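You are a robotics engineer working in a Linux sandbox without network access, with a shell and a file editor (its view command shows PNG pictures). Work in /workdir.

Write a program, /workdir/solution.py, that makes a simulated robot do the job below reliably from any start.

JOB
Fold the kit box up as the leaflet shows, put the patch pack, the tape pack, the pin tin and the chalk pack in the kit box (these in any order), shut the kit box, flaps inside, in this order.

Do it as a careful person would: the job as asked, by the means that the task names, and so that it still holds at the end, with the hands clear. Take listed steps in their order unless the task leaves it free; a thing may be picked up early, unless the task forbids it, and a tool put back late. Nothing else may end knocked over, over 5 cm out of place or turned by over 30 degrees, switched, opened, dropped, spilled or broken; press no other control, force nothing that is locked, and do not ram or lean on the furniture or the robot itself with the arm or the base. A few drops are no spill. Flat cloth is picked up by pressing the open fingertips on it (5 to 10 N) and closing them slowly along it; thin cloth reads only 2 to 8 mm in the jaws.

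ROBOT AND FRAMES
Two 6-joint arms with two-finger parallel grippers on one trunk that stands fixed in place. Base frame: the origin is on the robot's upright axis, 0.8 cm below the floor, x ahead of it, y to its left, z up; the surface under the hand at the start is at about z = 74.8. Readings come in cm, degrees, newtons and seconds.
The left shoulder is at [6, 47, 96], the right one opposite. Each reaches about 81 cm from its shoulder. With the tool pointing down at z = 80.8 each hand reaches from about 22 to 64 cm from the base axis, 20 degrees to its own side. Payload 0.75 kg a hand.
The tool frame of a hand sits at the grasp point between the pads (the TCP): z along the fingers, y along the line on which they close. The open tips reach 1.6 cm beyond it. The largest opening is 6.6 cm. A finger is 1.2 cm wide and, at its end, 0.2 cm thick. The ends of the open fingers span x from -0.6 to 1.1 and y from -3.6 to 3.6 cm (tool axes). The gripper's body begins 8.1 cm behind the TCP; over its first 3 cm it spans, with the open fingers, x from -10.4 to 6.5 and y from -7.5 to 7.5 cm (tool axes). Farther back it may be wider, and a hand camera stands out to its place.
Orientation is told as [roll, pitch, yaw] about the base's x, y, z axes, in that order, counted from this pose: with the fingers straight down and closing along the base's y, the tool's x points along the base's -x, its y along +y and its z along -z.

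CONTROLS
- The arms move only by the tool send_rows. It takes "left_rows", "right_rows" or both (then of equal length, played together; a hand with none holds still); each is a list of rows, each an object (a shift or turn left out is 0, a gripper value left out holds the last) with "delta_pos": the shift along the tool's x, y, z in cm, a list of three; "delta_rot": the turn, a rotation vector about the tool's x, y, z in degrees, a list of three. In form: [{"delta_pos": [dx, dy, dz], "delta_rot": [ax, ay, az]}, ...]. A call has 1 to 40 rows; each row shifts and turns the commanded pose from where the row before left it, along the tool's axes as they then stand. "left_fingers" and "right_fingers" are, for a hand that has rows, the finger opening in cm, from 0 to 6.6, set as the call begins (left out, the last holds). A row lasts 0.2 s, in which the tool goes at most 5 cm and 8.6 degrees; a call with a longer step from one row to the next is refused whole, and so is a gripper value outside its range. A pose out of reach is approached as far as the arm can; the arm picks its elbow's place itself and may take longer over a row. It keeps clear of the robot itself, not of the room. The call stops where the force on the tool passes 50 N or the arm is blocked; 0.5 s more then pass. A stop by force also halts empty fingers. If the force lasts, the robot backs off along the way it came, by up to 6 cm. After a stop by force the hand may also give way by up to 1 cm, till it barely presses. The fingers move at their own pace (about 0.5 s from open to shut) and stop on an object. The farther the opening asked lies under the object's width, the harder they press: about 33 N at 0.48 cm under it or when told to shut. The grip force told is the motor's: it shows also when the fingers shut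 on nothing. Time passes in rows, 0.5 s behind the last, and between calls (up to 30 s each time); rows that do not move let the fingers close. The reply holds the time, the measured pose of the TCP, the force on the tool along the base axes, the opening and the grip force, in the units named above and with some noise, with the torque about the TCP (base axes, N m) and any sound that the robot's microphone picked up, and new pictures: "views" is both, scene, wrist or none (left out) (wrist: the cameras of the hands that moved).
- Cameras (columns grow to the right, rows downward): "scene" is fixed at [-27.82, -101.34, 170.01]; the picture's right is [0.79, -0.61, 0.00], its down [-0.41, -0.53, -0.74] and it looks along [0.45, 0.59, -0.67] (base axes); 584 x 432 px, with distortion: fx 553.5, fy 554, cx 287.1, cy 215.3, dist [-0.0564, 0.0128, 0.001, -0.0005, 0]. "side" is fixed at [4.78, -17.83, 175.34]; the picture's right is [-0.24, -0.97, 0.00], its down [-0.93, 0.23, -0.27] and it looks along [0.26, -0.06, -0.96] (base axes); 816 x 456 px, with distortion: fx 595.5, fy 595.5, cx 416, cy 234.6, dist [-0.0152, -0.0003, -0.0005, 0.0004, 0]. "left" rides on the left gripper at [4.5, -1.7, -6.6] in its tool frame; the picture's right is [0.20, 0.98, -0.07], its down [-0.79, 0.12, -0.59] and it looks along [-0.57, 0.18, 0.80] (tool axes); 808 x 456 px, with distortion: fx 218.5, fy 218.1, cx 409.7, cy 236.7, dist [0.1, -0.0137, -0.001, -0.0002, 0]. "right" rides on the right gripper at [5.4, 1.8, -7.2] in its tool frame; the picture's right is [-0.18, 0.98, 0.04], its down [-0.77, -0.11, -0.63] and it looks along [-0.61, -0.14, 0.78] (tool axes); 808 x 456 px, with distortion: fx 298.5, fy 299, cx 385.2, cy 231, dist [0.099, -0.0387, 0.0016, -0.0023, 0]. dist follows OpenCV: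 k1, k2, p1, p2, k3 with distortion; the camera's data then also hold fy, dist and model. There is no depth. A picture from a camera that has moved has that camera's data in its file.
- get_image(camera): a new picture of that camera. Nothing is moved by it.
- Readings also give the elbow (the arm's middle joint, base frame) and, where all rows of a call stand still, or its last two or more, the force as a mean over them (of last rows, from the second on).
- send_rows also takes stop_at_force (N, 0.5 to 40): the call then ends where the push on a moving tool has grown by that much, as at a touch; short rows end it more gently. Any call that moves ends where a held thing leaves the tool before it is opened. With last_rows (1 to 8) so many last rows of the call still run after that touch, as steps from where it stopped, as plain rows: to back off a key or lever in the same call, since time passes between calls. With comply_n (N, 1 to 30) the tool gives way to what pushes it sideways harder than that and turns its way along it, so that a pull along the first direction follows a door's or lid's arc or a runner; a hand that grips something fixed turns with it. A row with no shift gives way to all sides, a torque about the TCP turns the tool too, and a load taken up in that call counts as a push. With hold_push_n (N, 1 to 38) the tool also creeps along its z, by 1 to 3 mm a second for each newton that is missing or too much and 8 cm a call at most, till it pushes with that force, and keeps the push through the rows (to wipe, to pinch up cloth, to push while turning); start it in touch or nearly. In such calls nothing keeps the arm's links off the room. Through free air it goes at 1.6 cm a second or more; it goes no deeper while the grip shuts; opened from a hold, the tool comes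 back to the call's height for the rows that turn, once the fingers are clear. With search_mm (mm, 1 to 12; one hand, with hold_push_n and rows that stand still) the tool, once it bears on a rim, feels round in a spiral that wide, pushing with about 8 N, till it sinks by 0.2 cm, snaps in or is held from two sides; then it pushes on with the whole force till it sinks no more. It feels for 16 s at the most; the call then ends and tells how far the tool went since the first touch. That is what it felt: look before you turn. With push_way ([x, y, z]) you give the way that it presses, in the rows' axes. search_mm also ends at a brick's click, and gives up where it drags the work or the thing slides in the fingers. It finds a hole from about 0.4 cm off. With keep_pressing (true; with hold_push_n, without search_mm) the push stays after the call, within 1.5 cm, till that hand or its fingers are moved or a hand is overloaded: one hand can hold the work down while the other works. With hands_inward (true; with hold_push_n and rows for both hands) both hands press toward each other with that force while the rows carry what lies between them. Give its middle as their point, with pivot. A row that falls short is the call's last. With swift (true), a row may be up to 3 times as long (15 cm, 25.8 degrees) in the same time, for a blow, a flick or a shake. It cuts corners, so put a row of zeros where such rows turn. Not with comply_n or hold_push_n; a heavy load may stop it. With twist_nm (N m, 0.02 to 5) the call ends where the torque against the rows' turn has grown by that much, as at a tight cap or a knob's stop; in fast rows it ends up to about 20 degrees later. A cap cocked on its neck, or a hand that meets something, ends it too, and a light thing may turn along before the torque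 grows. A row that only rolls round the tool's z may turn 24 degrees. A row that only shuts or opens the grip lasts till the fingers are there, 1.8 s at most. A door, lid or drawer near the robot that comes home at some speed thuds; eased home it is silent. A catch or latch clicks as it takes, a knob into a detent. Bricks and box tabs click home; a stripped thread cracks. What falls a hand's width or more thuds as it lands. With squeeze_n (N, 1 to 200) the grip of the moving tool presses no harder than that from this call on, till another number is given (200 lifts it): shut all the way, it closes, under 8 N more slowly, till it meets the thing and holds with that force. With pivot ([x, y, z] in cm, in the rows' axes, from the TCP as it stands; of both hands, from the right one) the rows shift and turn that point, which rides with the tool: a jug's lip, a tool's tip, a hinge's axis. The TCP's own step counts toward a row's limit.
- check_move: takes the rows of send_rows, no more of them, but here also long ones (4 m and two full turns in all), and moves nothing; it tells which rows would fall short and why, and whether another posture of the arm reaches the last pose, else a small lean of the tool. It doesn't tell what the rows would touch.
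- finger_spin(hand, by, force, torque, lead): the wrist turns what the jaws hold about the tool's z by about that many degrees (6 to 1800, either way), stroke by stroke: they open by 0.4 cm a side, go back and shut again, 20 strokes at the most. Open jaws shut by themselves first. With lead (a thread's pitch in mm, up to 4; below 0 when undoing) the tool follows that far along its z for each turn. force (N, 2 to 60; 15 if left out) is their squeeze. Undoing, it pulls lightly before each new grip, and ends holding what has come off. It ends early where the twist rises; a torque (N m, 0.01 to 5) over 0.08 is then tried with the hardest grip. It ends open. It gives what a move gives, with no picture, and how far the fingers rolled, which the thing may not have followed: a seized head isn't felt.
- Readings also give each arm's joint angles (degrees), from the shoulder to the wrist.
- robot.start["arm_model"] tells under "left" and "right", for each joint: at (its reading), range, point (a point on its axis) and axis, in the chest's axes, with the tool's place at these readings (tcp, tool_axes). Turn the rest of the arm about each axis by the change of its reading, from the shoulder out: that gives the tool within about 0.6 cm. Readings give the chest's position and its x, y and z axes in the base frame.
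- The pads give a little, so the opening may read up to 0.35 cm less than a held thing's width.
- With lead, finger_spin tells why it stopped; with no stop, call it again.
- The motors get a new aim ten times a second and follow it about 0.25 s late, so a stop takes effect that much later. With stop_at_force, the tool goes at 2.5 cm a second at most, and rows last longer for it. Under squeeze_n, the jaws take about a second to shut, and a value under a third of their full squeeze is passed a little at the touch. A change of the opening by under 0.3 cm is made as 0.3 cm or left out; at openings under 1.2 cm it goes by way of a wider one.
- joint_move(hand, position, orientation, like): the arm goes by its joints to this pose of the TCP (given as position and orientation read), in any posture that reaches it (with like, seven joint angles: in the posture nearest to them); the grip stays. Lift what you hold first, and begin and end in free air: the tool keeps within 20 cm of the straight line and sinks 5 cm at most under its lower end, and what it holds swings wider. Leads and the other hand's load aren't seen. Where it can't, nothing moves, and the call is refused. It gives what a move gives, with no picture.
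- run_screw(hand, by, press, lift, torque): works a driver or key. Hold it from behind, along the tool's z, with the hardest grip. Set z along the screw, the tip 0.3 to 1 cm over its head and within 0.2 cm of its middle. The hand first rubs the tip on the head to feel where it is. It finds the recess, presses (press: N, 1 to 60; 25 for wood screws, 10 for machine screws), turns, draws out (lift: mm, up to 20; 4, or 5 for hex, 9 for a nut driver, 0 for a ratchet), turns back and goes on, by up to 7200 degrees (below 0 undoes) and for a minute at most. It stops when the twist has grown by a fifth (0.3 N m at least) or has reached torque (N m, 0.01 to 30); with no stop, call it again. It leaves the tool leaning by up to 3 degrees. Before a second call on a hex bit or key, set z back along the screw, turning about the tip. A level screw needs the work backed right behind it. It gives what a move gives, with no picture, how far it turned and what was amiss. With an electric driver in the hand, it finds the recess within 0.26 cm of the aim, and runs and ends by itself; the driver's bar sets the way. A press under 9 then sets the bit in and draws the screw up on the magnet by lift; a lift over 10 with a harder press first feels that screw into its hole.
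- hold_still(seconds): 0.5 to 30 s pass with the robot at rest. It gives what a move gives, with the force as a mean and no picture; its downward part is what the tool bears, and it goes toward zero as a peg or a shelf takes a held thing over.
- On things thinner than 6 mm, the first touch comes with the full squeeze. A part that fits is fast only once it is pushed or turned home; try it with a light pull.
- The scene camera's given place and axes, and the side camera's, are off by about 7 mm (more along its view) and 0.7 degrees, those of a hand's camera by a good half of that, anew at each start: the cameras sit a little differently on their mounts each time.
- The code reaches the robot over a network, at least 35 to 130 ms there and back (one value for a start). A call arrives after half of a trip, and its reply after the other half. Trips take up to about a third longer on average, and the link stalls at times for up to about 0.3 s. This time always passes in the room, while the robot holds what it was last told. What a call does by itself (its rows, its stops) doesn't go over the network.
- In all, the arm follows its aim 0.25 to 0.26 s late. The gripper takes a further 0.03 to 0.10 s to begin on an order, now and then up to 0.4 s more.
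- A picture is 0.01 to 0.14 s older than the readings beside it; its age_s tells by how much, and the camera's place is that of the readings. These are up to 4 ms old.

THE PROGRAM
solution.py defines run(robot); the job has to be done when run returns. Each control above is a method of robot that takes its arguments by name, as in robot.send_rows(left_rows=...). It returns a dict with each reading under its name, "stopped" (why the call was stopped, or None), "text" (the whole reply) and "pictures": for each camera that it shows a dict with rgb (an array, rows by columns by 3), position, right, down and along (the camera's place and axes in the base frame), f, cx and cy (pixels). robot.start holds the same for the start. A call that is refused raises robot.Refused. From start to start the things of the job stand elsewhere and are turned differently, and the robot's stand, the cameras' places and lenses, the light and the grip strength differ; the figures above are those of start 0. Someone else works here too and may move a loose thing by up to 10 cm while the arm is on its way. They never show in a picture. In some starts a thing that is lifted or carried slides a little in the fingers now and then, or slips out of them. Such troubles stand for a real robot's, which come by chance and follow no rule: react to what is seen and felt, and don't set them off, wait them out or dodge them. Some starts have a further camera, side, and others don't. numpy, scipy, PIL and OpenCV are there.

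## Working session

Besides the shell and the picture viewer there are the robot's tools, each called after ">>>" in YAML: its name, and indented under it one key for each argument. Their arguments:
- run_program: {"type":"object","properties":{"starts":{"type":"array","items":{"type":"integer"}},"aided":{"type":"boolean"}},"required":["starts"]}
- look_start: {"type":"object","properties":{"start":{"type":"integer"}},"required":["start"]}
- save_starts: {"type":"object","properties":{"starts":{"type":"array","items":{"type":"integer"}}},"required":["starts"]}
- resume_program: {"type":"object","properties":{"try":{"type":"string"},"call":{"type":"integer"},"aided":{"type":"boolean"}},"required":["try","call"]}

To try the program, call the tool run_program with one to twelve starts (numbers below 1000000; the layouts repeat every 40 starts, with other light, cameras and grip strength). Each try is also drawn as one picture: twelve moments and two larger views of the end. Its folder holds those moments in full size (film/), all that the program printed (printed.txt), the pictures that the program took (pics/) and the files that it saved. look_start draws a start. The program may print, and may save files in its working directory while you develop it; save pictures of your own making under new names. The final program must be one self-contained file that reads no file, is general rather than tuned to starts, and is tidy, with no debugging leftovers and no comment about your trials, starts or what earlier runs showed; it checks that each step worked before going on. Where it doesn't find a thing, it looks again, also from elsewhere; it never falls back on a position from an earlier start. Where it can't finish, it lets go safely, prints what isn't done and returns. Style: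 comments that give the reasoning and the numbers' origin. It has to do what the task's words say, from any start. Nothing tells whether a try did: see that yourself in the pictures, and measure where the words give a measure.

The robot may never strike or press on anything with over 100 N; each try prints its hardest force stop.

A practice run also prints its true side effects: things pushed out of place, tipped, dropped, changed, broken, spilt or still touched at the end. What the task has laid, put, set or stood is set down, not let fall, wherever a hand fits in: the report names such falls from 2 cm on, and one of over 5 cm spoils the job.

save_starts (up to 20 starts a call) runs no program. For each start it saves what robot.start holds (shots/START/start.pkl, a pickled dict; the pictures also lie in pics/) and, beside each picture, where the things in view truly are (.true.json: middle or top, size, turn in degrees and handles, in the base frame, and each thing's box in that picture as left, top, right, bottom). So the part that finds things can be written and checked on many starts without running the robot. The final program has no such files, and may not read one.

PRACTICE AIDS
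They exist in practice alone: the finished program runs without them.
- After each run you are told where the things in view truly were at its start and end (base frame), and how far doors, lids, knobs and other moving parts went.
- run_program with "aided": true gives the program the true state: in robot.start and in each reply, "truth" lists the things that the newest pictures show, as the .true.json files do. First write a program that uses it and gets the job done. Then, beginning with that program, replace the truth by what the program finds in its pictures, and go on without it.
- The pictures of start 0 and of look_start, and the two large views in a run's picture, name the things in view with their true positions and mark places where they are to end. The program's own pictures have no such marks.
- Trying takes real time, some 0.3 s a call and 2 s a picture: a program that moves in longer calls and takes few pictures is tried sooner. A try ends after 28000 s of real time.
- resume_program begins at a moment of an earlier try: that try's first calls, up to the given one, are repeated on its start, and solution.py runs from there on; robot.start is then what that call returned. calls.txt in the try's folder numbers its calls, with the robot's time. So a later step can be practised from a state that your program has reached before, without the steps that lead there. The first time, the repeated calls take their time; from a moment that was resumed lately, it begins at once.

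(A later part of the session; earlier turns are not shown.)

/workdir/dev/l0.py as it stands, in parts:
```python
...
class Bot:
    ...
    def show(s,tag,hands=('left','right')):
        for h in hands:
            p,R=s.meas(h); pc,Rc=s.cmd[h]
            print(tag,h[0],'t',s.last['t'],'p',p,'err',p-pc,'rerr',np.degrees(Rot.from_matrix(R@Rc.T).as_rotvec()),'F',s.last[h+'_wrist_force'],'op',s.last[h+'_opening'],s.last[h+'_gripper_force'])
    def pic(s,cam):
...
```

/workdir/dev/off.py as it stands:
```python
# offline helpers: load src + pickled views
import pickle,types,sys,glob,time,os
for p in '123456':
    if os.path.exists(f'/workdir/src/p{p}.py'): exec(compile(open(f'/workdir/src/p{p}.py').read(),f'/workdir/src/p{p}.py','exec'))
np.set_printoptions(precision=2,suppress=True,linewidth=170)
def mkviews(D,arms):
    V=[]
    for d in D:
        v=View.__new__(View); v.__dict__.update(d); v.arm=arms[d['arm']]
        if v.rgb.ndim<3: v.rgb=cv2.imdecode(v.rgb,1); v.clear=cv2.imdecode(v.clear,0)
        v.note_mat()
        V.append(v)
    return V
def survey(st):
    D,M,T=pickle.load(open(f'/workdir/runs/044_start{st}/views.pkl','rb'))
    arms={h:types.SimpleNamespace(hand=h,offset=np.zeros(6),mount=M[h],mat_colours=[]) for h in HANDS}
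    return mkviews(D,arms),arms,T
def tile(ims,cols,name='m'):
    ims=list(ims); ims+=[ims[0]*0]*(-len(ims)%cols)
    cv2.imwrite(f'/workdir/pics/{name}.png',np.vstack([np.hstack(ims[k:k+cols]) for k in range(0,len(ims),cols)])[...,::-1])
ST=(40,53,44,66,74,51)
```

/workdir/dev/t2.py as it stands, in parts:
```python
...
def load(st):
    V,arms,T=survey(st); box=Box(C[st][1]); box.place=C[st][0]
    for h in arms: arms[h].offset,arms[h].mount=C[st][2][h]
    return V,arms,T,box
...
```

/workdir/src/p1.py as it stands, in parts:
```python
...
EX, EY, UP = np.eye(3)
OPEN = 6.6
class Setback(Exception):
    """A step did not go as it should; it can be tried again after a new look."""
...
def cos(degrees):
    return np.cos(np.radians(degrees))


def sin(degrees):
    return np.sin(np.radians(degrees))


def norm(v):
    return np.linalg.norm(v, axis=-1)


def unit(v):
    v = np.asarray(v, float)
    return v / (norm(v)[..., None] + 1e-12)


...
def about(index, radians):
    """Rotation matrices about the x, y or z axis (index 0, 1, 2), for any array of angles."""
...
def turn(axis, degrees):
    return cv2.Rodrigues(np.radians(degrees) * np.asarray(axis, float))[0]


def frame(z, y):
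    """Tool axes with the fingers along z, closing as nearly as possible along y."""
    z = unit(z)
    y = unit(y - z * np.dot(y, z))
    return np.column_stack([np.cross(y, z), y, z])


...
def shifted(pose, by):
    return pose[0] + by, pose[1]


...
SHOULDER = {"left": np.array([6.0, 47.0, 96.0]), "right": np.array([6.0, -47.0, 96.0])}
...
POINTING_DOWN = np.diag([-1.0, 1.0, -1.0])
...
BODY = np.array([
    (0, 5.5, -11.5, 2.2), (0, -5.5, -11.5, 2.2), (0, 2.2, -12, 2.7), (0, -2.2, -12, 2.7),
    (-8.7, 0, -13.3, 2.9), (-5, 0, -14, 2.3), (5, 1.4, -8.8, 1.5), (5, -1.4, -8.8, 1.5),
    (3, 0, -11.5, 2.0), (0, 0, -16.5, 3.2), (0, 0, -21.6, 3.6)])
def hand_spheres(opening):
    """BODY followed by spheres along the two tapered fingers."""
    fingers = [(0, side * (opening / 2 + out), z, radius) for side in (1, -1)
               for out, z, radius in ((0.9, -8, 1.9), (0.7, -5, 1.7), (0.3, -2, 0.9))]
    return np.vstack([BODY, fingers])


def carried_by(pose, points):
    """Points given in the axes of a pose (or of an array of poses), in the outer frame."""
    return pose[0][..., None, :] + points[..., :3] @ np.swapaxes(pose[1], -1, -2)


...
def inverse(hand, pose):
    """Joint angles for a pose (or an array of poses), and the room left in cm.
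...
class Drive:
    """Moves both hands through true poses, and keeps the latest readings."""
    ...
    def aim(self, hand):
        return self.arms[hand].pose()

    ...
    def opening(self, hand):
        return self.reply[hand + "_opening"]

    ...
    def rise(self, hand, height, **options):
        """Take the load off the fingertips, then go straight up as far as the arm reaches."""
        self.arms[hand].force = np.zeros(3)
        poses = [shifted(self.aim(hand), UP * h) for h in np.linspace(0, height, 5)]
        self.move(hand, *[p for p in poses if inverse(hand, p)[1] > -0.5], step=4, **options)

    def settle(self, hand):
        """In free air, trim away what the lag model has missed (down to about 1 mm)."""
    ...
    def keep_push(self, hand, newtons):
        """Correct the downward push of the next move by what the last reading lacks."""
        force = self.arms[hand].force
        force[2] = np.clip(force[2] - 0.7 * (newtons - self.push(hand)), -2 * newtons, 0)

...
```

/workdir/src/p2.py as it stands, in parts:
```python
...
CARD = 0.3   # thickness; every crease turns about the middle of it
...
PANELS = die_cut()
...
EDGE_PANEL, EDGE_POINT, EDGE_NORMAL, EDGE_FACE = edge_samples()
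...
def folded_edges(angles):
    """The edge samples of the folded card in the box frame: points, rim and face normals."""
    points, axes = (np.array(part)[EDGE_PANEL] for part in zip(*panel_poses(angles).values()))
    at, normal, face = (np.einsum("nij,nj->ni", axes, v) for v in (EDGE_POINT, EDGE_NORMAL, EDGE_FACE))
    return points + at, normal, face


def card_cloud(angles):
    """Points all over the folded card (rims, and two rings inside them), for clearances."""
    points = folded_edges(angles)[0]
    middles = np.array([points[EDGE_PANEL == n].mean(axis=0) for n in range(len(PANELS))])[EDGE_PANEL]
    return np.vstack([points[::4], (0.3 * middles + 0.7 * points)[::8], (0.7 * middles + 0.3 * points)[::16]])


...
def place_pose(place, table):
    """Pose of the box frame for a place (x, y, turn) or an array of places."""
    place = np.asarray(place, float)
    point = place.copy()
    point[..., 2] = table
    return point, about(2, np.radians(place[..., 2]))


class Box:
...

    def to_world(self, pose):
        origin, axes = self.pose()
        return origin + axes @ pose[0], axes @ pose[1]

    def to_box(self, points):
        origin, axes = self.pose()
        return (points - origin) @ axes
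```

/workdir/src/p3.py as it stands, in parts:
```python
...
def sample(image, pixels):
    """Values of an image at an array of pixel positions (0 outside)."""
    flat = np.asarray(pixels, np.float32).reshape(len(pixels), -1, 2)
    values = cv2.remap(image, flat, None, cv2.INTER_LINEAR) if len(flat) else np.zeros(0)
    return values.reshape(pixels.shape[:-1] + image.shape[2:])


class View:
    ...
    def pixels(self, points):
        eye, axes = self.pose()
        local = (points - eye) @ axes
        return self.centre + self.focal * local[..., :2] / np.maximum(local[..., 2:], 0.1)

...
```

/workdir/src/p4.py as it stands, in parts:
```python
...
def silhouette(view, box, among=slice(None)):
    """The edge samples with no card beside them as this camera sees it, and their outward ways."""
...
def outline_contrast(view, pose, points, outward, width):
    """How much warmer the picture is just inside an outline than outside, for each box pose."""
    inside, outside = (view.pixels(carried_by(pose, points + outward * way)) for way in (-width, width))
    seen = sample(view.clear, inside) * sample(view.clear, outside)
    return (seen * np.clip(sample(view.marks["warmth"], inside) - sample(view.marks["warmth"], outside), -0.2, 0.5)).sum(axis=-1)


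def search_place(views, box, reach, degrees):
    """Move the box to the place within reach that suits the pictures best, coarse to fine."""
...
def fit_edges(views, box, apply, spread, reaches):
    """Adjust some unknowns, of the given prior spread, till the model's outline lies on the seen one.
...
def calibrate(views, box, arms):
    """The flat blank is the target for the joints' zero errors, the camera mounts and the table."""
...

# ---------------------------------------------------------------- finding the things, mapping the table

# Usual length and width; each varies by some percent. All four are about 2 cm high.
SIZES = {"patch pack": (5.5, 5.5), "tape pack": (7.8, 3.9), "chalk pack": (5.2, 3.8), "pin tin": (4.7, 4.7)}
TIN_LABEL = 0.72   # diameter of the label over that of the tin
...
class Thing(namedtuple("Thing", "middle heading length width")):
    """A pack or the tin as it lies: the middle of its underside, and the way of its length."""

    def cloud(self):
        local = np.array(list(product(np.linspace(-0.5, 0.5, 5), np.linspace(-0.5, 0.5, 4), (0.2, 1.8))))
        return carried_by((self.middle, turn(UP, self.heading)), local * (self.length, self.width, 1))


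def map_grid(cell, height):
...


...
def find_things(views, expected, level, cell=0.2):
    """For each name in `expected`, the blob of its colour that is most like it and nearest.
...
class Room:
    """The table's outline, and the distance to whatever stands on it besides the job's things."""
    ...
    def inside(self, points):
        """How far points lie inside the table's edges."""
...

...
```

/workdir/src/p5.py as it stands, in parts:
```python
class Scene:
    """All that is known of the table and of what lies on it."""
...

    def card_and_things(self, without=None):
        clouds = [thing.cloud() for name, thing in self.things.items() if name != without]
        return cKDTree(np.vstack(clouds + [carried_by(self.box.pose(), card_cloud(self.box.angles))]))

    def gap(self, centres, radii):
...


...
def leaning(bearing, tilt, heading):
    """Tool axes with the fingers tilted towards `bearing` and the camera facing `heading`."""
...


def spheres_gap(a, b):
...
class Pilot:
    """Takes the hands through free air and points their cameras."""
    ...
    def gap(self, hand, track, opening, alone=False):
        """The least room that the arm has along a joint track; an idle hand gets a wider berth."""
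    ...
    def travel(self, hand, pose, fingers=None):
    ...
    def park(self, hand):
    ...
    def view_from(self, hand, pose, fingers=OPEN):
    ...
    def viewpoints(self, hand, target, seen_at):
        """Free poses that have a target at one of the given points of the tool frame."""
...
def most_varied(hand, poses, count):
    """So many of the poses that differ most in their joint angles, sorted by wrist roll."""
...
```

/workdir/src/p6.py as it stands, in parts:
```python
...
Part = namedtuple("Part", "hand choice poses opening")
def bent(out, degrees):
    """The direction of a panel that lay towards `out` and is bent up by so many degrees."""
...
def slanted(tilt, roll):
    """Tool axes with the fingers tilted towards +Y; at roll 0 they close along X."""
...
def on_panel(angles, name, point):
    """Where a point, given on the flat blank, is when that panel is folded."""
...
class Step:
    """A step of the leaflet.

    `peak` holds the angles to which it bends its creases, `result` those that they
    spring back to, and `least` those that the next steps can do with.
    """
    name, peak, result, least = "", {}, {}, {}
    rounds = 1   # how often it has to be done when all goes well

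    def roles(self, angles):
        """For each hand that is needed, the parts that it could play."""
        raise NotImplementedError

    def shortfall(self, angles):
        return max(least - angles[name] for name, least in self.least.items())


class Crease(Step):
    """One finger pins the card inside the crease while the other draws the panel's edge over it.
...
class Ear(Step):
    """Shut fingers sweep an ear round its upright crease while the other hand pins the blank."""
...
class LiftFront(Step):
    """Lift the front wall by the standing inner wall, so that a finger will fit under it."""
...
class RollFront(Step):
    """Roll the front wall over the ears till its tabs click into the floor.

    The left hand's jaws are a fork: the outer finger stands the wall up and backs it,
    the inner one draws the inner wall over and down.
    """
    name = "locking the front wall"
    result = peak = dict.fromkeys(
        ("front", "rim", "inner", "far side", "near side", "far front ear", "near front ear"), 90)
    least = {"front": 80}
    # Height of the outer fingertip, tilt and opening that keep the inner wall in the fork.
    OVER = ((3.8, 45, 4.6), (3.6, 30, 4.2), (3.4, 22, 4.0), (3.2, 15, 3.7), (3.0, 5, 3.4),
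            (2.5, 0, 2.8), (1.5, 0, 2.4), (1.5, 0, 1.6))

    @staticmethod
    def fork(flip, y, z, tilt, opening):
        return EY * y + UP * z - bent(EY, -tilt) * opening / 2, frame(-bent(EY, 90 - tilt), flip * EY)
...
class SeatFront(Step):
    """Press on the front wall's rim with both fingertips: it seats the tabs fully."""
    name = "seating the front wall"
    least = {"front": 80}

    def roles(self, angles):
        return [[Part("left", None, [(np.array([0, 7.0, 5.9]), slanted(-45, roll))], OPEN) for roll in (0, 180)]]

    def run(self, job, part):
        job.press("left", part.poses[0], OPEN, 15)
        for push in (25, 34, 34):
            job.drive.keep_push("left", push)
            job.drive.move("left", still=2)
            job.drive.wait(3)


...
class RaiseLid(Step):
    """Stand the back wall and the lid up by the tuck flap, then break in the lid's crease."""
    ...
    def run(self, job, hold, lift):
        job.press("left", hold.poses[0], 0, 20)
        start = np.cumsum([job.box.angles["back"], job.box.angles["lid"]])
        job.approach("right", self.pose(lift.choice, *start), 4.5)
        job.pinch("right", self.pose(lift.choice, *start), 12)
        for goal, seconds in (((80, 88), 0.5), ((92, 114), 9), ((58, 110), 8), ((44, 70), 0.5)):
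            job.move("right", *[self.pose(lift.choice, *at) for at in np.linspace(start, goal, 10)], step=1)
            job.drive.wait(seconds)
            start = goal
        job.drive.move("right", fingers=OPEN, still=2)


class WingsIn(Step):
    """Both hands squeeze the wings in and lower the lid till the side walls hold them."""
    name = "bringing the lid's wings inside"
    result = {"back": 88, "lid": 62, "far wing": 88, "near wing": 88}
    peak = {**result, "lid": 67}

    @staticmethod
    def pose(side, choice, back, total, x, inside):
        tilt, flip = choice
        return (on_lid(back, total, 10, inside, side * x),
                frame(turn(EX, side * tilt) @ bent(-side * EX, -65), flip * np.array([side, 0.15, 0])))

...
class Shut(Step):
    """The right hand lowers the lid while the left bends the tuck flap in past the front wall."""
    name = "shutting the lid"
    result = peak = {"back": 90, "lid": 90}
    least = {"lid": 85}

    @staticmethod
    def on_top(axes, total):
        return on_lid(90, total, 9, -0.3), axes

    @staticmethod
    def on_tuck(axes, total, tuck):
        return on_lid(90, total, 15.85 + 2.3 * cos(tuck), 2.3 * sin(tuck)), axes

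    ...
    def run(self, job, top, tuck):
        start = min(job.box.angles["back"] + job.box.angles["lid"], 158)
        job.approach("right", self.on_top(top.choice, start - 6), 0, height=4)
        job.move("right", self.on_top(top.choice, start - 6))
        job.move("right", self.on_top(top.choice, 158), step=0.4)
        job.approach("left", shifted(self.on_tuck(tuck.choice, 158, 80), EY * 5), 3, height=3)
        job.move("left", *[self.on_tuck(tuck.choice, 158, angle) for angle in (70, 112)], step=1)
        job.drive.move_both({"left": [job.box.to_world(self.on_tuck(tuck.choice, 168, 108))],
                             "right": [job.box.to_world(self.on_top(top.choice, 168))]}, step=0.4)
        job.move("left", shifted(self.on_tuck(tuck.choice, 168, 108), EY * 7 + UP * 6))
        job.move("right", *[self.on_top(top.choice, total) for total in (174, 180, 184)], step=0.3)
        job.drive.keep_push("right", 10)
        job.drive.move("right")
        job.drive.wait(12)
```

```bash
cd /workdir && cat > src/p7.py <<'EOF'
# ---------------------------------------------------------------- where to do each step

PLACES = np.array(list(product(range(26, 52, 2), range(-36, 16, 2), np.arange(-52.5, 46, 7.5))))
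MOVE_STRAIN, THING_STRAIN = 4, 1.5   # moving the box is as bad as a margin of 1 cm; a thing less so


def strain(margin):
    """The cost of having so many cm to spare: none from 3 up, steep below 0."""
    return np.maximum(0, 3 - margin) ** 2 + 30 * np.maximum(0, -margin)


def part_spheres(part, count=None):
    spheres = hand_spheres(part.opening)[:count]
    return np.vstack([carried_by(pose, spheres) for pose in part.poses]), np.tile(spheres[:, 3], len(part.poses))


class Options:
    """The ways of doing something to the box, and how well they go at any places of it."""

    def __init__(self, room, roles, angles, peak):
        self.room, self.roles = room, roles
        before, after = card_cloud(angles), card_cloud({**angles, **peak})
        moved = norm(after - before) > 0.1
        swept = np.vstack([before, after[moved]])
        self.card = swept[np.unique(np.round(swept / 2.5), axis=0, return_index=True)[1]]
        spine = [on_panel(angles, name, EY * y) for name, y in (("front", 11), ("lid", -24))]
        self.resting = np.array([(x, y, 0) for x, y in product((-5, 5), (-5, 5))] + [p for p in spine if p[2] < 1])
        fingers = [part_spheres(part)[0] for role in roles for part in role]
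        self.footprint = np.array([point for point in np.vstack([swept] + fingers) if point[2] < 4.5]) * (1, 1, 0)
        still, anywhere = cKDTree(before[~moved]), cKDTree(swept)

        def own_strain(part):
            centres, radii = part_spheres(part, len(BODY))
            card = still if len(part.poses) > 1 else anywhere
            return strain((np.minimum(card.query(centres)[0] + 1.5, centres[:, 2] + 2) - radii).min())

        self.own = [[own_strain(part) + 0.01 * rank for rank, part in enumerate(role)] for role in roles]
        self.ways = list(product(*roles))
        self.crowding = [strain(spheres_gap(*map(part_spheres, way)) + 1.5) if len(way) > 1 else 0
                         for way in self.ways]

    def part_strain(self, part, box):
        points, axes = map(np.array, zip(*part.poses))
        tips, (centres, radii) = carried_by(box, points), part_spheres(part)
        reach = inverse(part.hand, (tips, box[1][:, None] @ axes))[1].min(axis=1)
        clear = (self.room.gap(carried_by(box, centres)) - radii).min(axis=1)
        backed = np.where(points[:, 2] < 0.8, self.room.inside(tips), 9).min(axis=1)
        return strain(reach) + strain(clear + 1) + strain(backed)

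    def strains(self, places):
        """One row for each way, one column for each place."""
        box = place_pose(places, self.room.table)
        card = (strain(self.room.gap(carried_by(box, self.card)).min(axis=1) + 2)
                + strain(self.room.inside(carried_by(box, self.resting)).min(axis=1)))
        parts = [[own + self.part_strain(part, box) for part, own in zip(role, owns)]
                 for role, owns in zip(self.roles, self.own)]
        return np.array([card + crowding + sum(way) for way, crowding in zip(product(*parts), self.crowding)])

    def best(self, places):
        """The way that does best at the worst of some places, and its strain."""
        strains = self.strains(np.atleast_2d(places)).max(axis=1)
        return self.ways[strains.argmin()], strains.min()

    def covers(self, places, thing):
        """For each place, whether the card or a finger would come within 2 cm of the thing."""
        origins, axes = place_pose(places, thing.middle[2])
        distances = cKDTree(self.footprint).query(np.einsum("ni,nij->nj", thing.middle - origins, axes))[0]
        return distances < thing.radius + 2


def box_grips(angles):
    """To move the box, pinch a wall; while none stands, press both fingertips on the floor."""
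    walls = [(out * at + bent(out, angles[name]) * 3.3, bent(out, angles[name]), out)
             for name, out, at in (("far side", EX, 8.65), ("near side", -EX, 8.65), ("front", EY, 7.82))
             if angles[name] > 68]
    if not walls:
        return [Part(hand, "press", [(EY * y + UP * CARD, slanted(tilt, roll))], OPEN)
                for hand, y, tilt, roll in product(HANDS, (0, -5), (0, 25, -25), (0, 180))]
    return [Part(hand, "pinch", [(point, frame(-up, flip * out) @ turn(EY, lean))], 3)
            for lean, (point, up, out), hand, flip in product((0, 25, -25), walls, HANDS, (1, -1))]


class Planner:
    """Chooses the box's place for each step: both hands reach only a small part of the table."""

    def __init__(self, scene, steps):
        self.scene, self.options = scene, {}
        angles = scene.box.angles
        for step in steps:
            self.options[step] = Options(scene.room, step.roles(angles), angles, step.peak)
            angles = {**angles, **step.result}
        self.on_grid = {step: options.strains(PLACES).min(axis=0) for step, options in self.options.items()}

    def moving(self):
        return Options(self.scene.room, [box_grips(self.scene.box.angles)], self.scene.box.angles, {})

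    def move_strains(self, goals):
        """Pressed on the table, the blank follows a turn of only about 1.5 degrees for each cm."""
        here, moving = self.scene.box.place, self.moving()
        strains = moving.strains(np.linspace(here, goals, 5).reshape(-1, 3)).reshape(-1, 5, len(goals))
        too_sharp = np.maximum(0, np.abs(goals - here)[:, 2] - 1.5 * norm((goals - here)[:, :2]) - 3)
        return strains.max(axis=1).min(axis=0) / 2 + too_sharp * (moving.ways[0][0].choice == "press")

    def places(self, steps):
        """The cheapest row of places for the steps that are left, found from the last one back."""
        here = self.scene.box.place
        places = np.vstack([here, PLACES])
        tables, ahead = [], 0
        for step in steps[::-1]:
            options = self.options[step]
            staying = np.append(options.best(here)[1], self.on_grid[step]) + ahead
            in_the_way = sum(options.covers(places, thing) for thing in self.scene.unpacked().values())
            going = staying + MOVE_STRAIN + THING_STRAIN * in_the_way + 0.05 * norm((places - here) * (1, 1, 0.3))
            if step.in_place:
                going += np.inf
            elif step is steps[0]:
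                likely = np.argsort(going)
                going[likely[:150]] += self.move_strains(places[likely[:150]])
                going[likely[150:]] = np.inf
            ahead = np.minimum(staying, going.min())
            tables.insert(0, (staying, going))
        chosen = [0]
        for staying, going in tables:
            chosen.append(going.argmin() if going.min() < staying[chosen[-1]] else chosen[-1])
        return places[chosen[1:]]

    def needed_ground(self, steps, places):
        """Points of the table that the box or a finger will pass over."""
        points = []
        for step, start, goal in zip(steps, [self.scene.box.place, *places], places):
            lane = np.linspace(goal, start, 2 + int(norm(goal - start) / 6))
            points.append(carried_by(place_pose(lane, self.scene.box.table), self.options[step].footprint[::2]))
        return np.vstack([part.reshape(-1, 3) for part in points])


EOF
cat > src/p8.py <<'EOF'
# ---------------------------------------------------------------- carrying the things

SQUEEZE = 9   # holds the heaviest pack many times over and leaves no mark on it

Transfer = namedtuple("Transfer", "hand pick width path target strain")


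def grasps(name, thing):
    """Level grips (thing's pose, hand's pose in it, width); tilting the hand adds up to 15 cm of reach."""
    length, width = SIZES[name]
    for spin, roll, tilt in product((0, 30, 60) if name == "pin tin" else (0,), (0, 180, 90, 270),
                                    (0, 15, -15, 30, -30, 42, -42)):
        along, across = (width, length) if roll % 180 else (length, width)
        axes = turn(UP, roll) @ turn(EY, tilt) @ POINTING_DOWN
        nearer_end = -axes[:, 2] * (1, 1, 0) * 0.2 * along * (abs(tilt) > 40 and name != "pin tin")
        if across < 6:
            yield (thing.middle, turn(UP, thing.heading + spin)), (UP * 1.1 + axes[:, 2] * 0.7 + nearer_end, axes), across


class Carrier:
    """Plans and makes the move of one thing to the best of some targets (x, y, heading)."""

    def __init__(self, job, name, targets, level, dislike):
        self.job, self.scene, self.name = job, job.scene, name
        self.targets, self.level, self.dislike = targets, level, dislike

    def hand_strain(self, others, hand, poses, opening):
        spheres = hand_spheres(opening)
        centres = carried_by(poses, spheres)
        loose, fixed = ((gaps - spheres[:, 3]).min(axis=-1)
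                        for gaps in (others.query(centres)[0], self.scene.room.gap(centres)))
        return strain(inverse(hand, poses)[1] + 0.5) + strain(2 * loose + 2.4) + strain(fixed + 1.5)

    def path(self, others, hand, start, goal, width):
        """A way on which the thing stays level, and low in case it slips: 3 cm up unless it must climb."""
        held = (self.scene.things[self.name].cloud() - start[0]) @ start[1]
        spheres = np.vstack([hand_spheres(width), np.column_stack([held, np.full(len(held), 1.3)])])
        heights = np.array([3.2, 7.2, 11, 16, 22])
        swing = Rotation.from_matrix(goal[1] @ start[1].T).as_rotvec()[2]
        for way_round in (swing, swing - np.copysign(2 * np.pi, swing)):
            share = np.linspace(0, 1, 3 + int(max(norm(goal[0] - start[0]) / 1.5, abs(way_round) * 8)))
            points = start[0] + np.outer(share, goal[0] - start[0])
            axes = about(2, way_round * share) @ start[1]
            centres = carried_by((points, axes), spheres) + UP * heights[:, None, None, None]
            gaps = np.minimum(others.query(centres)[0], self.scene.room.gap(centres)) - spheres[:, 3]
            lowest = np.minimum(gaps.min(axis=-1), 0).argmax(axis=0)
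            points += np.outer(ndimage.maximum_filter1d(heights[lowest], 5), UP)
            q, room = inverse(hand, (points, axes))
            if room.min() > -0.3 and np.abs(np.diff(q, axis=0)).max() < 0.6:
                return list(zip(points, axes)) + [goal]
        return None

    def plan(self):
        others, picks, pairs = self.scene.card_and_things(without=self.name), [], []
        for hand, (lying, grip, width) in product(HANDS, grasps(self.name, self.scene.things[self.name])):
            pick = lying[0] + lying[1] @ grip[0], lying[1] @ grip[1]
            detour = min(norm(inverse(hand, pick)[0] - self.job.drive.arms[hand].q), 0.6)
            cost = self.hand_strain(others, hand, pick, min(width + 2, OPEN)) + 4 * (1 + pick[1][2, 2]) + 4 * detour
            picks.append((cost, hand, pick, grip, width))
        origins, turns = place_pose(self.targets, self.level)
        for cost, hand, pick, grip, width in sorted(picks, key=lambda p: p[0])[:16]:
            goals = origins + turns @ grip[0], turns @ grip[1]
            costs = cost + self.dislike + self.hand_strain(others, hand, goals, width + 0.6)
            pairs += [Transfer(hand, pick, width, (goals[0][i], goals[1][i]), self.targets[i], costs[i])
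                      for i in np.argsort(costs)[:2]]
        for pair in sorted(pairs, key=lambda p: p.strain):
            path = self.path(others, pair.hand, pair.pick, pair.path, pair.width)
            if path:
                return pair._replace(path=path)
        raise Setback(f"no way was found to carry the {self.name}")

    def close_in(self):
        """Look from right before the thing till it lies where it was last seen."""
        for _ in range(4):
            plan, before = self.plan(), self.scene.things[self.name]
            view = self.job.pilot.view_from(plan.hand, shifted(plan.pick, UP * 2 - plan.pick[1][:, 2] * 8))
            if self.name not in self.scene.find([view]):
                self.job.look_for(self.name)
            if norm(self.scene.things[self.name].middle - before.middle) < 1.5:
                break
        return self.plan()

    def run(self):
        drive, (hand, pick, width, path, target, _) = self.job.drive, self.close_in()
        self.job.pilot.travel(hand, shifted(pick, UP * 2 - pick[1][:, 2] * 6), min(width + 2, OPEN))
        self.job.pilot.at_work.add(hand)
        drive.move(hand, shifted(pick, UP * 2.6))
        drive.settle(hand)
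        drive.move(hand, pick, step=0.5)
        if drive.at(hand)[0][2] > pick[0][2] + 0.7:
            raise Setback(f"a finger came down on the {self.name}")
        drive.move(hand, fingers=0, squeeze_n=SQUEEZE, still=5)
        if abs(drive.opening(hand) - width) > 0.9:
            raise Setback(f"the {self.name} is not properly between the fingers")
        drive.move(hand, *path[:-1], shifted(path[-1], UP * 2.3), step=2)
        drive.settle(hand)
        drive.move(hand, path[-1], step=0.5)
        if drive.opening(hand) < width - 1.5:
            raise Setback(f"the {self.name} slipped out")
        drive.move(hand, fingers=drive.opening(hand) + 0.8, still=3)
        self.scene.things[self.name] = Thing(np.append(target[:2], self.level), target[2], *SIZES[self.name])


def set_aside(job, name, needed_ground):
    """Put a thing where it is in nobody's way and the left hand can take it with ease later."""
    scene, radius = job.scene, job.scene.things[name].radius
    spots = map_grid(2, scene.box.table).reshape(-1, 3)
    margins = (scene.room.inside(spots), scene.room.gap(spots + UP) - 1, cKDTree(needed_ground).query(spots)[0] - 2,
               scene.card_and_things(without=name).query(spots)[0] - 1)
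    dislike = (sum(strain(margin - radius) for margin in margins) + norm(spots - scene.things[name].middle) / 15
               + np.clip(4 - inverse("left", (spots, POINTING_DOWN))[1], 0, 30) / 2)
    best = np.argsort(dislike + strain(np.max([70 - norm(spots - SHOULDER[hand]) for hand in HANDS], axis=0)))[:150]
    targets = np.array([(*spots[i, :2], heading) for i in best for heading in range(0, 360, 30)])
    Carrier(job, name, targets, scene.box.table, np.repeat(dislike[best], 12)).run()


class Pack(Step):
    """Set a thing down in its quarter of the box, or as near to that as there is room."""
    rounds = 2
    # The floor that is left when 1 cm is kept free for the wings and 2 cm for the tuck flap's swing.
    LOW, HIGH = np.array([-7.4, -6.6]), np.array([7.4, 5.4])

    def __init__(self, thing, slot):
        self.name, self.thing, self.slot = f"packing the {thing}", thing, np.array(slot)

    def roles(self, angles):
        return [[Part("left", None, [(np.append(self.slot[:2], 1), slanted(-8, roll))], 4) for roll in (90, 180, 270)]]

    def shortfall(self, scene):
        return 99 * (self.thing in scene.unpacked())

    def run(self, job, _):
        box, offsets = job.box, np.arange(-9, 9.1, 0.75)
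        slots = self.slot + np.array(list(product(offsets, offsets, (0, 90, 180, 270))))
        outlines = carried_by(place_pose(slots, CARD), Thing(np.zeros(3), 0, *SIZES[self.thing]).cloud())
        fits = ((outlines[..., :2] > self.LOW) & (outlines[..., :2] < self.HIGH)).all(axis=(1, 2))
        slots, outlines = slots[fits], outlines[fits]
        gaps = job.scene.card_and_things(without=self.thing).query(carried_by(box.pose(), outlines[:, 1::2]))[0]
        crosswise = np.abs(sin(slots[:, 2] - self.slot[2])) * np.subtract(*SIZES[self.thing])
        dislike = 3 * norm((slots - self.slot)[:, :2]) + 3 * crosswise + 60 * np.maximum(0, 0.9 - gaps.min(axis=1))
        targets = np.column_stack([carried_by(box.pose(), slots)[:, :2], slots[:, 2] + box.place[2]])
        carrier = Carrier(job, self.thing, targets, box.table + CARD, dislike)
        # A thing that can only be had with a steeply tilted hand is first fetched nearer.
        far = inverse("left", (job.scene.things[self.thing].middle, POINTING_DOWN))[1] < 0
        if far and carrier.plan().strain > 9:
            set_aside(job, self.thing, carried_by(box.pose(), card_cloud(box.angles) * (1, 1, 0)))
        else:
            carrier.run()


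EOF
cat > src/p9.py <<'EOF'
# ---------------------------------------------------------------- the job

# The leaflet's order. The sides stop at 135 degrees and the inner wall at 125; the wings are
# left springy so that they will grip the side walls; the tuck flap has to end past square.
STEPS = [
    Crease("far side", 0, peak=137, least=74), Crease("near side", 0, peak=137, least=74),
    Crease("inner", 0, peak=130, least=67),
    Ear("far", "back"), Ear("near", "back"), Ear("far", "front"), Ear("near", "front"),
    LiftFront(), RollFront(), SeatFront(),
    Crease("near wing", -22.7, peak=105, least=50), Crease("far wing", -22.7, peak=105, least=50),
    Crease("tuck", 0, peak=172, least=96), RaiseLid(),
    # Front row first: its things are held along Y, where the back row would be in the fingers' way.
    Pack("tape pack", (-2.75, 2.9, 0)), Pack("pin tin", (4.5, 2.6, 0)),
    Pack("patch pack", (-3.0, -3.0, 0)), Pack("chalk pack", (3.7, -3.3, 90)),
    WingsIn(), Shut()]

# Fingertip x and y, tilt and heading of views that cover both arms' reach, from above the leaflet's top.
OVERVIEW = {"left": ((27, 5, 0, -10), (38, 12, 18, -20), (40, 30, 18, 0), (27, 33, 0, 10)),
            "right": ((27, -10, 0, 10), (38, -15, 18, 0), (40, -45, 12, -15), (27, -55, 0, -15), (27, -33, 0, 0))}


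class Job:
    """Goes through the steps, with a look at the box after each."""

    def __init__(self, robot):
        self.drive, self.scene = Drive(robot), Scene()
        self.box, self.pilot = self.scene.box, Pilot(self.drive, self.scene)
        self.planner = None
        self.left_to_do = list(STEPS)

    # ---- what the steps are made of

    def move(self, hand, *poses, **options):
        self.drive.move(hand, *map(self.box.to_world, poses), **options)

    def approach(self, hand, pose, fingers, height=None):
        """Go above a pose, clear of the walls, and make sure that the box is still where it was."""
        above = shifted(pose, UP * (height or 9 - pose[0][2]))
        view = self.pilot.view_from(hand, self.box.to_world(above), fingers)
        self.pilot.at_work.add(hand)
        if was_moved(view, self.box):
            raise Setback("the box was moved")

    def press(self, hand, pose, fingers, newtons):
        self.approach(hand, pose, fingers)
        self.drive.press(hand, self.box.to_world(pose), newtons)

    def pinch(self, hand, pose, newtons):
        self.move(hand, shifted(pose, -pose[1][:, 2] * 4.5), pose)
        self.drive.settle(hand)
        self.drive.move(hand, fingers=0, squeeze_n=newtons, still=6)
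        if self.drive.opening(hand) < 0.1:
            raise Setback(f"the {hand} hand shut on nothing")

    def let_go(self):
        """Open what grips and lift the working hands off; the one that pins the card comes last."""
        for hand in sorted(self.pilot.at_work, key=lambda h: self.drive.arms[h].force.any()):
            for _ in range(3):
                try:
                    if self.drive.opening(hand) > 0.1 and self.drive.reply[hand + "_gripper_force"] > 3:
                        self.drive.move(hand, fingers=self.drive.opening(hand) + 2, still=2)
                    self.drive.rise(hand, max(2, self.box.table + 9 - self.drive.aim(hand)[0][2]))
                    break
                except Setback as setback:
                    print(f"  while letting go, {setback}")
        self.pilot.at_work.clear()

    # ---- looking

    def overview(self):
        return [self.pilot.view_from(hand, (np.array([x, y, 110.0]), leaning(heading, tilt, heading)))
                for hand in HANDS for x, y, tilt, heading in OVERVIEW[hand]]

    def survey(self):
        """Find the blank, calibrate both arms on it and map the table."""
        views = self.overview()
        self.box.place = np.array([38.0, -15, 0])   # middle of the search: the right arm's half of the table
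        search_place([view for view in views if view.arm.hand == "right"], self.box, 24, 60)
        calibrate(views, self.box, self.drive.arms.values())
        self.scene.map(views)
        near = UP * np.array([[10], [17], [24]])
        for hand, y, count in (("right", -16, 3), ("right", 2, 7), ("left", 5, 8)):
            poses = self.pilot.viewpoints(hand, carried_by(self.box.pose(), EY * y)[0], near)
            views += [self.pilot.view_from(hand, pose) for pose in most_varied(hand, poses, count)]
        if calibrate(views, self.box, self.drive.arms.values()) < 0.55:
            raise Setback("the flat blank was not found in the pictures")
        self.scene.map(views)
        self.planner = Planner(self.scene, STEPS)

    def views_of(self, target, hands):
        """A steep view of a point by each hand named, each from another side."""
        views, sights = [], []
        for hand in hands:
            arm, poses = self.drive.arms[hand], self.pilot.viewpoints(hand, target, [np.array([-9, 0, 19])])
            if poses:
                ways = np.array([unit(target - point - axes @ arm.mount[0]) for point, axes in poses])
                costs = np.array([norm(inverse(hand, pose)[0] - arm.q) for pose in poses])
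                costs += 12 * np.maximum(0, ways[:, 2] + cos(35))
                costs += sum(15 * np.maximum(0, ways @ sight - cos(45)) for sight in sights)
                views.append(self.pilot.view_from(hand, poses[costs.argmin()]))
                sights.append(ways[costs.argmin()])
        return views

    def look(self, hands, creases):
        """Measure the box again: its place, and the creases that may have been bent."""
        cloud = folded_edges(self.box.angles)[0]
        middles = [cloud[EDGE_PANEL == list(PANELS).index(name)].mean(axis=0) for name in creases or ["floor"]]
        target = carried_by(self.box.pose(), 0.75 * np.mean(middles, axis=0))[0]
        views = self.views_of(target, (list(hands) * 2)[:2])
        if track(views, self.box, creases) < 0.45:
            views += self.views_of(target, HANDS)
            search_place(views, self.box, 13, 40)
            track(views, self.box, creases)
        self.scene.find(views, only_moves=True)

    def look_for(self, name):
        """A thing is not where it was: look round that spot, then over the whole table."""
        if name in self.scene.things and name in self.scene.find(self.views_of(self.scene.things[name].middle, HANDS)):
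            return
        if name not in self.scene.find(self.overview()):
            raise Setback(f"the {name} is nowhere to be seen")

    # ---- doing

    def make_ready(self, step):
        """Bring the box to its place for a step, after setting aside the things in its way."""
        places = self.planner.places(self.left_to_do)
        moving, lane = self.planner.moving(), np.linspace(self.box.place, places[0], 8)
        has_to_move = norm(places[0] - self.box.place) > 0
        for name, thing in sorted(self.scene.unpacked().items(), key=lambda item: -item[1].middle[1]):
            if (has_to_move and moving.covers(lane, thing).any()
                    or step.peak and self.planner.options[step].covers(places[:1], thing).any()):
                print(f"  setting the {name} aside")
                set_aside(self, name, self.planner.needed_ground(self.left_to_do, places))
                self.let_go()
        if has_to_move:
            print(f"  moving the box to {places[0].tolist()}")
            (grip,), _ = moving.best(lane)
            self.move_box(grip, lane)
            self.let_go()
            self.look([grip.hand], [])

    def move_box(self, grip, lane):
        hand, pose, drive = grip.hand, grip.poses[0], self.drive
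        if grip.choice == "pinch":
            self.approach(hand, pose, 3.5)
            self.pinch(hand, pose, 25)
        else:
            self.press(hand, pose, OPEN, 14)
        path = []
        for self.box.place in lane:
            path.append(self.box.to_world(pose))
        if grip.choice == "pinch":   # 3 mm up, so that the soft arm never bears on the table
            drive.move(hand, *[shifted(p, UP * 0.3) for p in path], path[-1], step=1, degrees=3)
            return
        for goal in path[1:]:        # friction holds the soft arm back; aim ahead by as much
            drive.keep_push(hand, 14)
            drive.move(hand, shifted(goal, (drive.aim(hand)[0] - drive.at(hand)[0]) * (1, 1, 0)), step=0.6)
        drive.move(hand, path[-1])

    def carry_out(self, step):
        """Repeat a step till a look shows it done; each extra round is judged a little more mildly."""
        for attempt in range(step.rounds + 4):
            hands, went_well = HANDS, False
            try:
                self.make_ready(step)
                parts, _ = self.planner.options[step].best(self.box.place)
                hands = [part.hand for part in parts]
                step.run(self, *parts)
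                went_well = True
            except Setback as setback:
                print(f"  {setback}")
            self.let_go()
            if went_well:
                self.box.angles.update(step.result)
            self.look(hands, list(step.result))
            if step.shortfall(self.scene) <= 2 * max(0, attempt + 1 - step.rounds) and (went_well or step.result):
                return
        raise Setback(f"{step.name} did not succeed")

    def run(self):
        self.survey()
        while self.left_to_do:
            print(self.left_to_do[0].name)
            self.carry_out(self.left_to_do[0])
            self.left_to_do.pop(0)


def run(robot):
    job = Job(robot)
    try:
        job.run()
        print("The kit box is folded, packed and shut.")
    except (Setback, robot.Refused) as trouble:
        print(f"Stopped: {trouble}. Not done: {'; '.join(step.name for step in job.left_to_do)}.")
    job.let_go()
    for hand in HANDS:
        try:
            job.pilot.park(hand)
        except Setback as setback:
            print(f"The {hand} hand stays where it is: {setback}.")
EOF
python3 - <<'EOF'
import re
p='/workdir/src/p6.py'; s=open(p).read()
s=s.replace('''    rounds = 1   # how often it has to be done when all goes well
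''','''    rounds = 1         # how often it has to be done when all goes well
    in_place = False   # whether it has to follow the step before without a move of the box
''')
s=s.replace('''    def shortfall(self, angles):
        return max(least - angles[name] for name, least in self.least.items())''','''    def shortfall(self, scene):
        return max(least - scene.box.angles[name] for name, least in self.least.items())''')
s=s.replace('''    def shortfall(self, angles):
        return 52 - angles["back"] - angles["lid"]''','''    def shortfall(self, scene):
        return 52 - scene.box.lid_angles()[1]''')
s=s.replace('''    def shortfall(self, angles):
        return max(125 - angles["back"] - angles["lid"], 72 - angles["back"])''','''    def shortfall(self, scene):
        return max((72, 125) - scene.box.lid_angles())''')
s=s.replace('''    def shortfall(self, angles):
        return 175 - angles["back"] - angles["lid"]''','''    def shortfall(self, scene):
        return 175 - scene.box.lid_angles()[1]''')
s=s.replace('np.cumsum([job.box.angles["back"], job.box.angles["lid"]])','job.box.lid_angles()')
s=s.replace('min(job.box.angles["back"] + job.box.angles["lid"], 158)','min(job.box.lid_angles()[1], 158)')
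s=s.replace('''    name = "seating the front wall"
''','''    name, in_place = "seating the front wall", True
''').replace('''    name = "shutting the lid"
''','''    name, in_place = "shutting the lid", True
''').replace('''    least = {"lid": 85}
''','')
open(p,'w').write(s)
p='/workdir/src/p2.py'; s=open(p).read()
s=s.replace('''    def to_world(self, pose):''','''    def lid_angles(self):
        """The back wall's angle and the lid's, both counted from the table."""
        return np.cumsum([self.angles["back"], self.angles["lid"]])

    def to_world(self, pose):''')
open(p,'w').write(s)
p='/workdir/src/p4.py'; s=open(p).read()
s=s.replace('''    def cloud(self):
        local = np.array(list(product(np.linspace(-0.5, 0.5, 5), np.linspace(-0.5, 0.5, 4), (0.2, 1.8))))''','''    @property
    def radius(self):
        return np.hypot(self.length, self.width) / 2

    def cloud(self):
        local = np.array(list(product(np.linspace(-0.5, 0.5, 8), np.linspace(-0.5, 0.5, 6), (0.2, 1.8))))''')
s=s.replace('''

# ---------------------------------------------------------------- finding the things''','''

def outline_score(views, box, width=0.25):
    return sum(outline_contrast(view, box.pose(), *silhouette(view, box)[1:], width) for view in views)


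def was_moved(view, box):
    """Whether a view shows the box clearly better at some other place than at the known one."""
    here, score = box.place, outline_score([view], box, 0.6)
    outline = view.pixels(carried_by(box.pose(), silhouette(view, box)[1]))
    if score > 0.22 * sample(view.clear, outline).sum():
        return False
    search_place([view], box, 12, 30)
    if outline_score([view], box, 0.6) > 2 * score + 12 and norm((box.place - here) * (1, 1, 0.2)) > 1.5:
        return True
    box.place = here
    return False


def track(views, box, creases):
    """Update the box's place and the named creases; returns the share of the outline that fits."""
    search_place(views, box, 2.5, 10)
    for name in creases:
        scores = {}
        for box.angles[name] in range(0, 120, 4):
            scores[box.angles[name]] = outline_score(views, box)
        box.angles[name] = max(scores, key=scores.get)
    place, angles = box.place, dict(box.angles)

    def apply(x):
        box.place = place + x[:3]
        box.angles.update({name: angles[name] + change for name, change in zip(creases, x[3:])})

    return fit_edges(views, box, apply, np.array([1, 1, 3] + [5] * len(creases)), (2, 1.3, 0.8, 0.6))


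# ---------------------------------------------------------------- finding the things''')
open(p,'w').write(s)
p='/workdir/src/p5.py'; s=open(p).read()
s=s.replace('''    def card_and_things(''','''    def find(self, views, only_moves=False):
        """Note the things that some views show, and return their names."""
        anywhere = carried_by(self.box.pose(), EY * 30)[0]
        expected = {name: self.things[name].middle if name in self.things else anywhere for name in SIZES}
        found = find_things(views, expected, self.box.table)
        if not only_moves:
            self.things.update(found)
        return list(found)

    def map(self, views):
        self.find(views)
        self.room = Room(views, self.box, self.things.values())

    def unpacked(self):
        return {name: thing for name, thing in self.things.items()
                if np.abs(self.box.to_box(thing.middle)).max() > 7}

    def card_and_things(''')
open(p,'w').write(s)
EOF
cat > src/mk.sh <<'EOF'
# usage: sh src/mk.sh [hook.py ...]
cd /workdir; cat src/p1.py src/p2.py src/p3.py src/p4.py src/p5.py src/p6.py src/p7.py src/p8.py src/p9.py "$@" > solution.py; python3 -m py_compile solution.py
EOF
sed -i "s/for p in '123456'/for p in '123456789'/" dev/off.py
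cat > dev/t4.py <<'EOF'
exec(open('/workdir/dev/t2.py').read().split("if __name__")[0])
for st in ST:
    V,arms,T,box=load(st); S=Scene(); S.box=box; S.map(V); t0=time.time(); P=Planner(S,STEPS); t1=time.time(); L=P.places(STEPS)
    print(st,box.place,'%.1f %.1f'%(t1-t0,time.time()-t1)); prev=box.place; out=''
    for s,p in zip(STEPS,L):
        if norm(p-prev)>0: out+='\n   -> %s '%p
        prev=p; w,c=P.options[s].best(p); out+='%s:%.0f '%(''.join(x[:2] for x in s.name.split()[-2:]),c)
    print('   ',out)
EOF
python3 dev/t4.py
```

```text
40 [ 36.35 -32.26 -23.2 ] 5.6 0.3
    fasi:2 nesi:0 
   -> [ 32. -16.  15.] thin:0 baea:0 baea:0 frea:0 
   -> [34.  2.  0.] frea:0 frwa:0 frwa:0 frwa:0 newi:3 fawi:2 thtu:0 thli:0 tapa:0 piti:0 papa:0 chpa:0 
   -> [ 34. -12. -30.] wiin:1 thli:0 
53 [39.58 -2.73 23.69] 5.5 0.3
    
   -> [38.  8. 30.] fasi:0 nesi:0 thin:1 
   -> [40.   0.   7.5] baea:0 baea:0 frea:0 frea:0 frwa:0 frwa:0 frwa:0 
   -> [ 50.    8.  -52.5] newi:1 fawi:1 
   -> [40.  -4.  22.5] thtu:0 thli:0 tapa:0 
   -> [ 34.   4. -30.] piti:0 papa:0 chpa:0 wiin:1 thli:0 
44 [ 40.18 -19.44 -11.02] 5.7 0.3
    fasi:0 nesi:2 thin:1 
   -> [38.  -6.   7.5] baea:0 baea:0 frea:0 frea:0 frwa:0 frwa:0 frwa:0 newi:0 
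   -> [36.   0.  -7.5] fawi:0 thtu:0 thli:0 tapa:0 piti:0 papa:0 chpa:3 
   -> [ 38.  -4. -30.] wiin:0 thli:0 
66 [ 34.44 -17.99  -8.99] 5.8 0.3
    fasi:0 
   -> [ 40. -20.   0.] nesi:0 thin:0 
   -> [38.  -6.   7.5] baea:0 baea:0 frea:0 frea:1 frwa:0 frwa:0 frwa:0 newi:0 
   -> [34.   2.  -7.5] fawi:0 thtu:0 thli:0 tapa:0 piti:0 papa:0 chpa:0 
   -> [ 38.  -4. -30.] wiin:0 thli:0 
74 [ 29.48 -17.19  -3.38] 5.5 0.3
    fasi:0 
   -> [ 38.  -26.   -7.5] nesi:0 thin:0 
   -> [36. -6.  0.] baea:0 baea:0 frea:0 frea:0 frwa:0 frwa:0 frwa:0 newi:1 
   -> [34.   2.  -7.5] fawi:0 thtu:0 thli:0 tapa:0 piti:0 papa:0 chpa:0 
   -> [ 34.  -6. -15.] wiin:1 thli:0 
51 [ 38.79 -26.69   8.83] 5.5 0.3
    
   -> [ 38. -18.   0.] fasi:0 nesi:0 thin:0 
   -> [38.  -6.   7.5] baea:0 baea:0 frea:1 frea:2 frwa:0 frwa:0 frwa:0 newi:0 
   -> [34.   2.  -7.5] fawi:0 thtu:0 thli:0 tapa:0 piti:0 papa:0 chpa:0 
   -> [ 38.  -4. -30.] wiin:0 thli:0 
```

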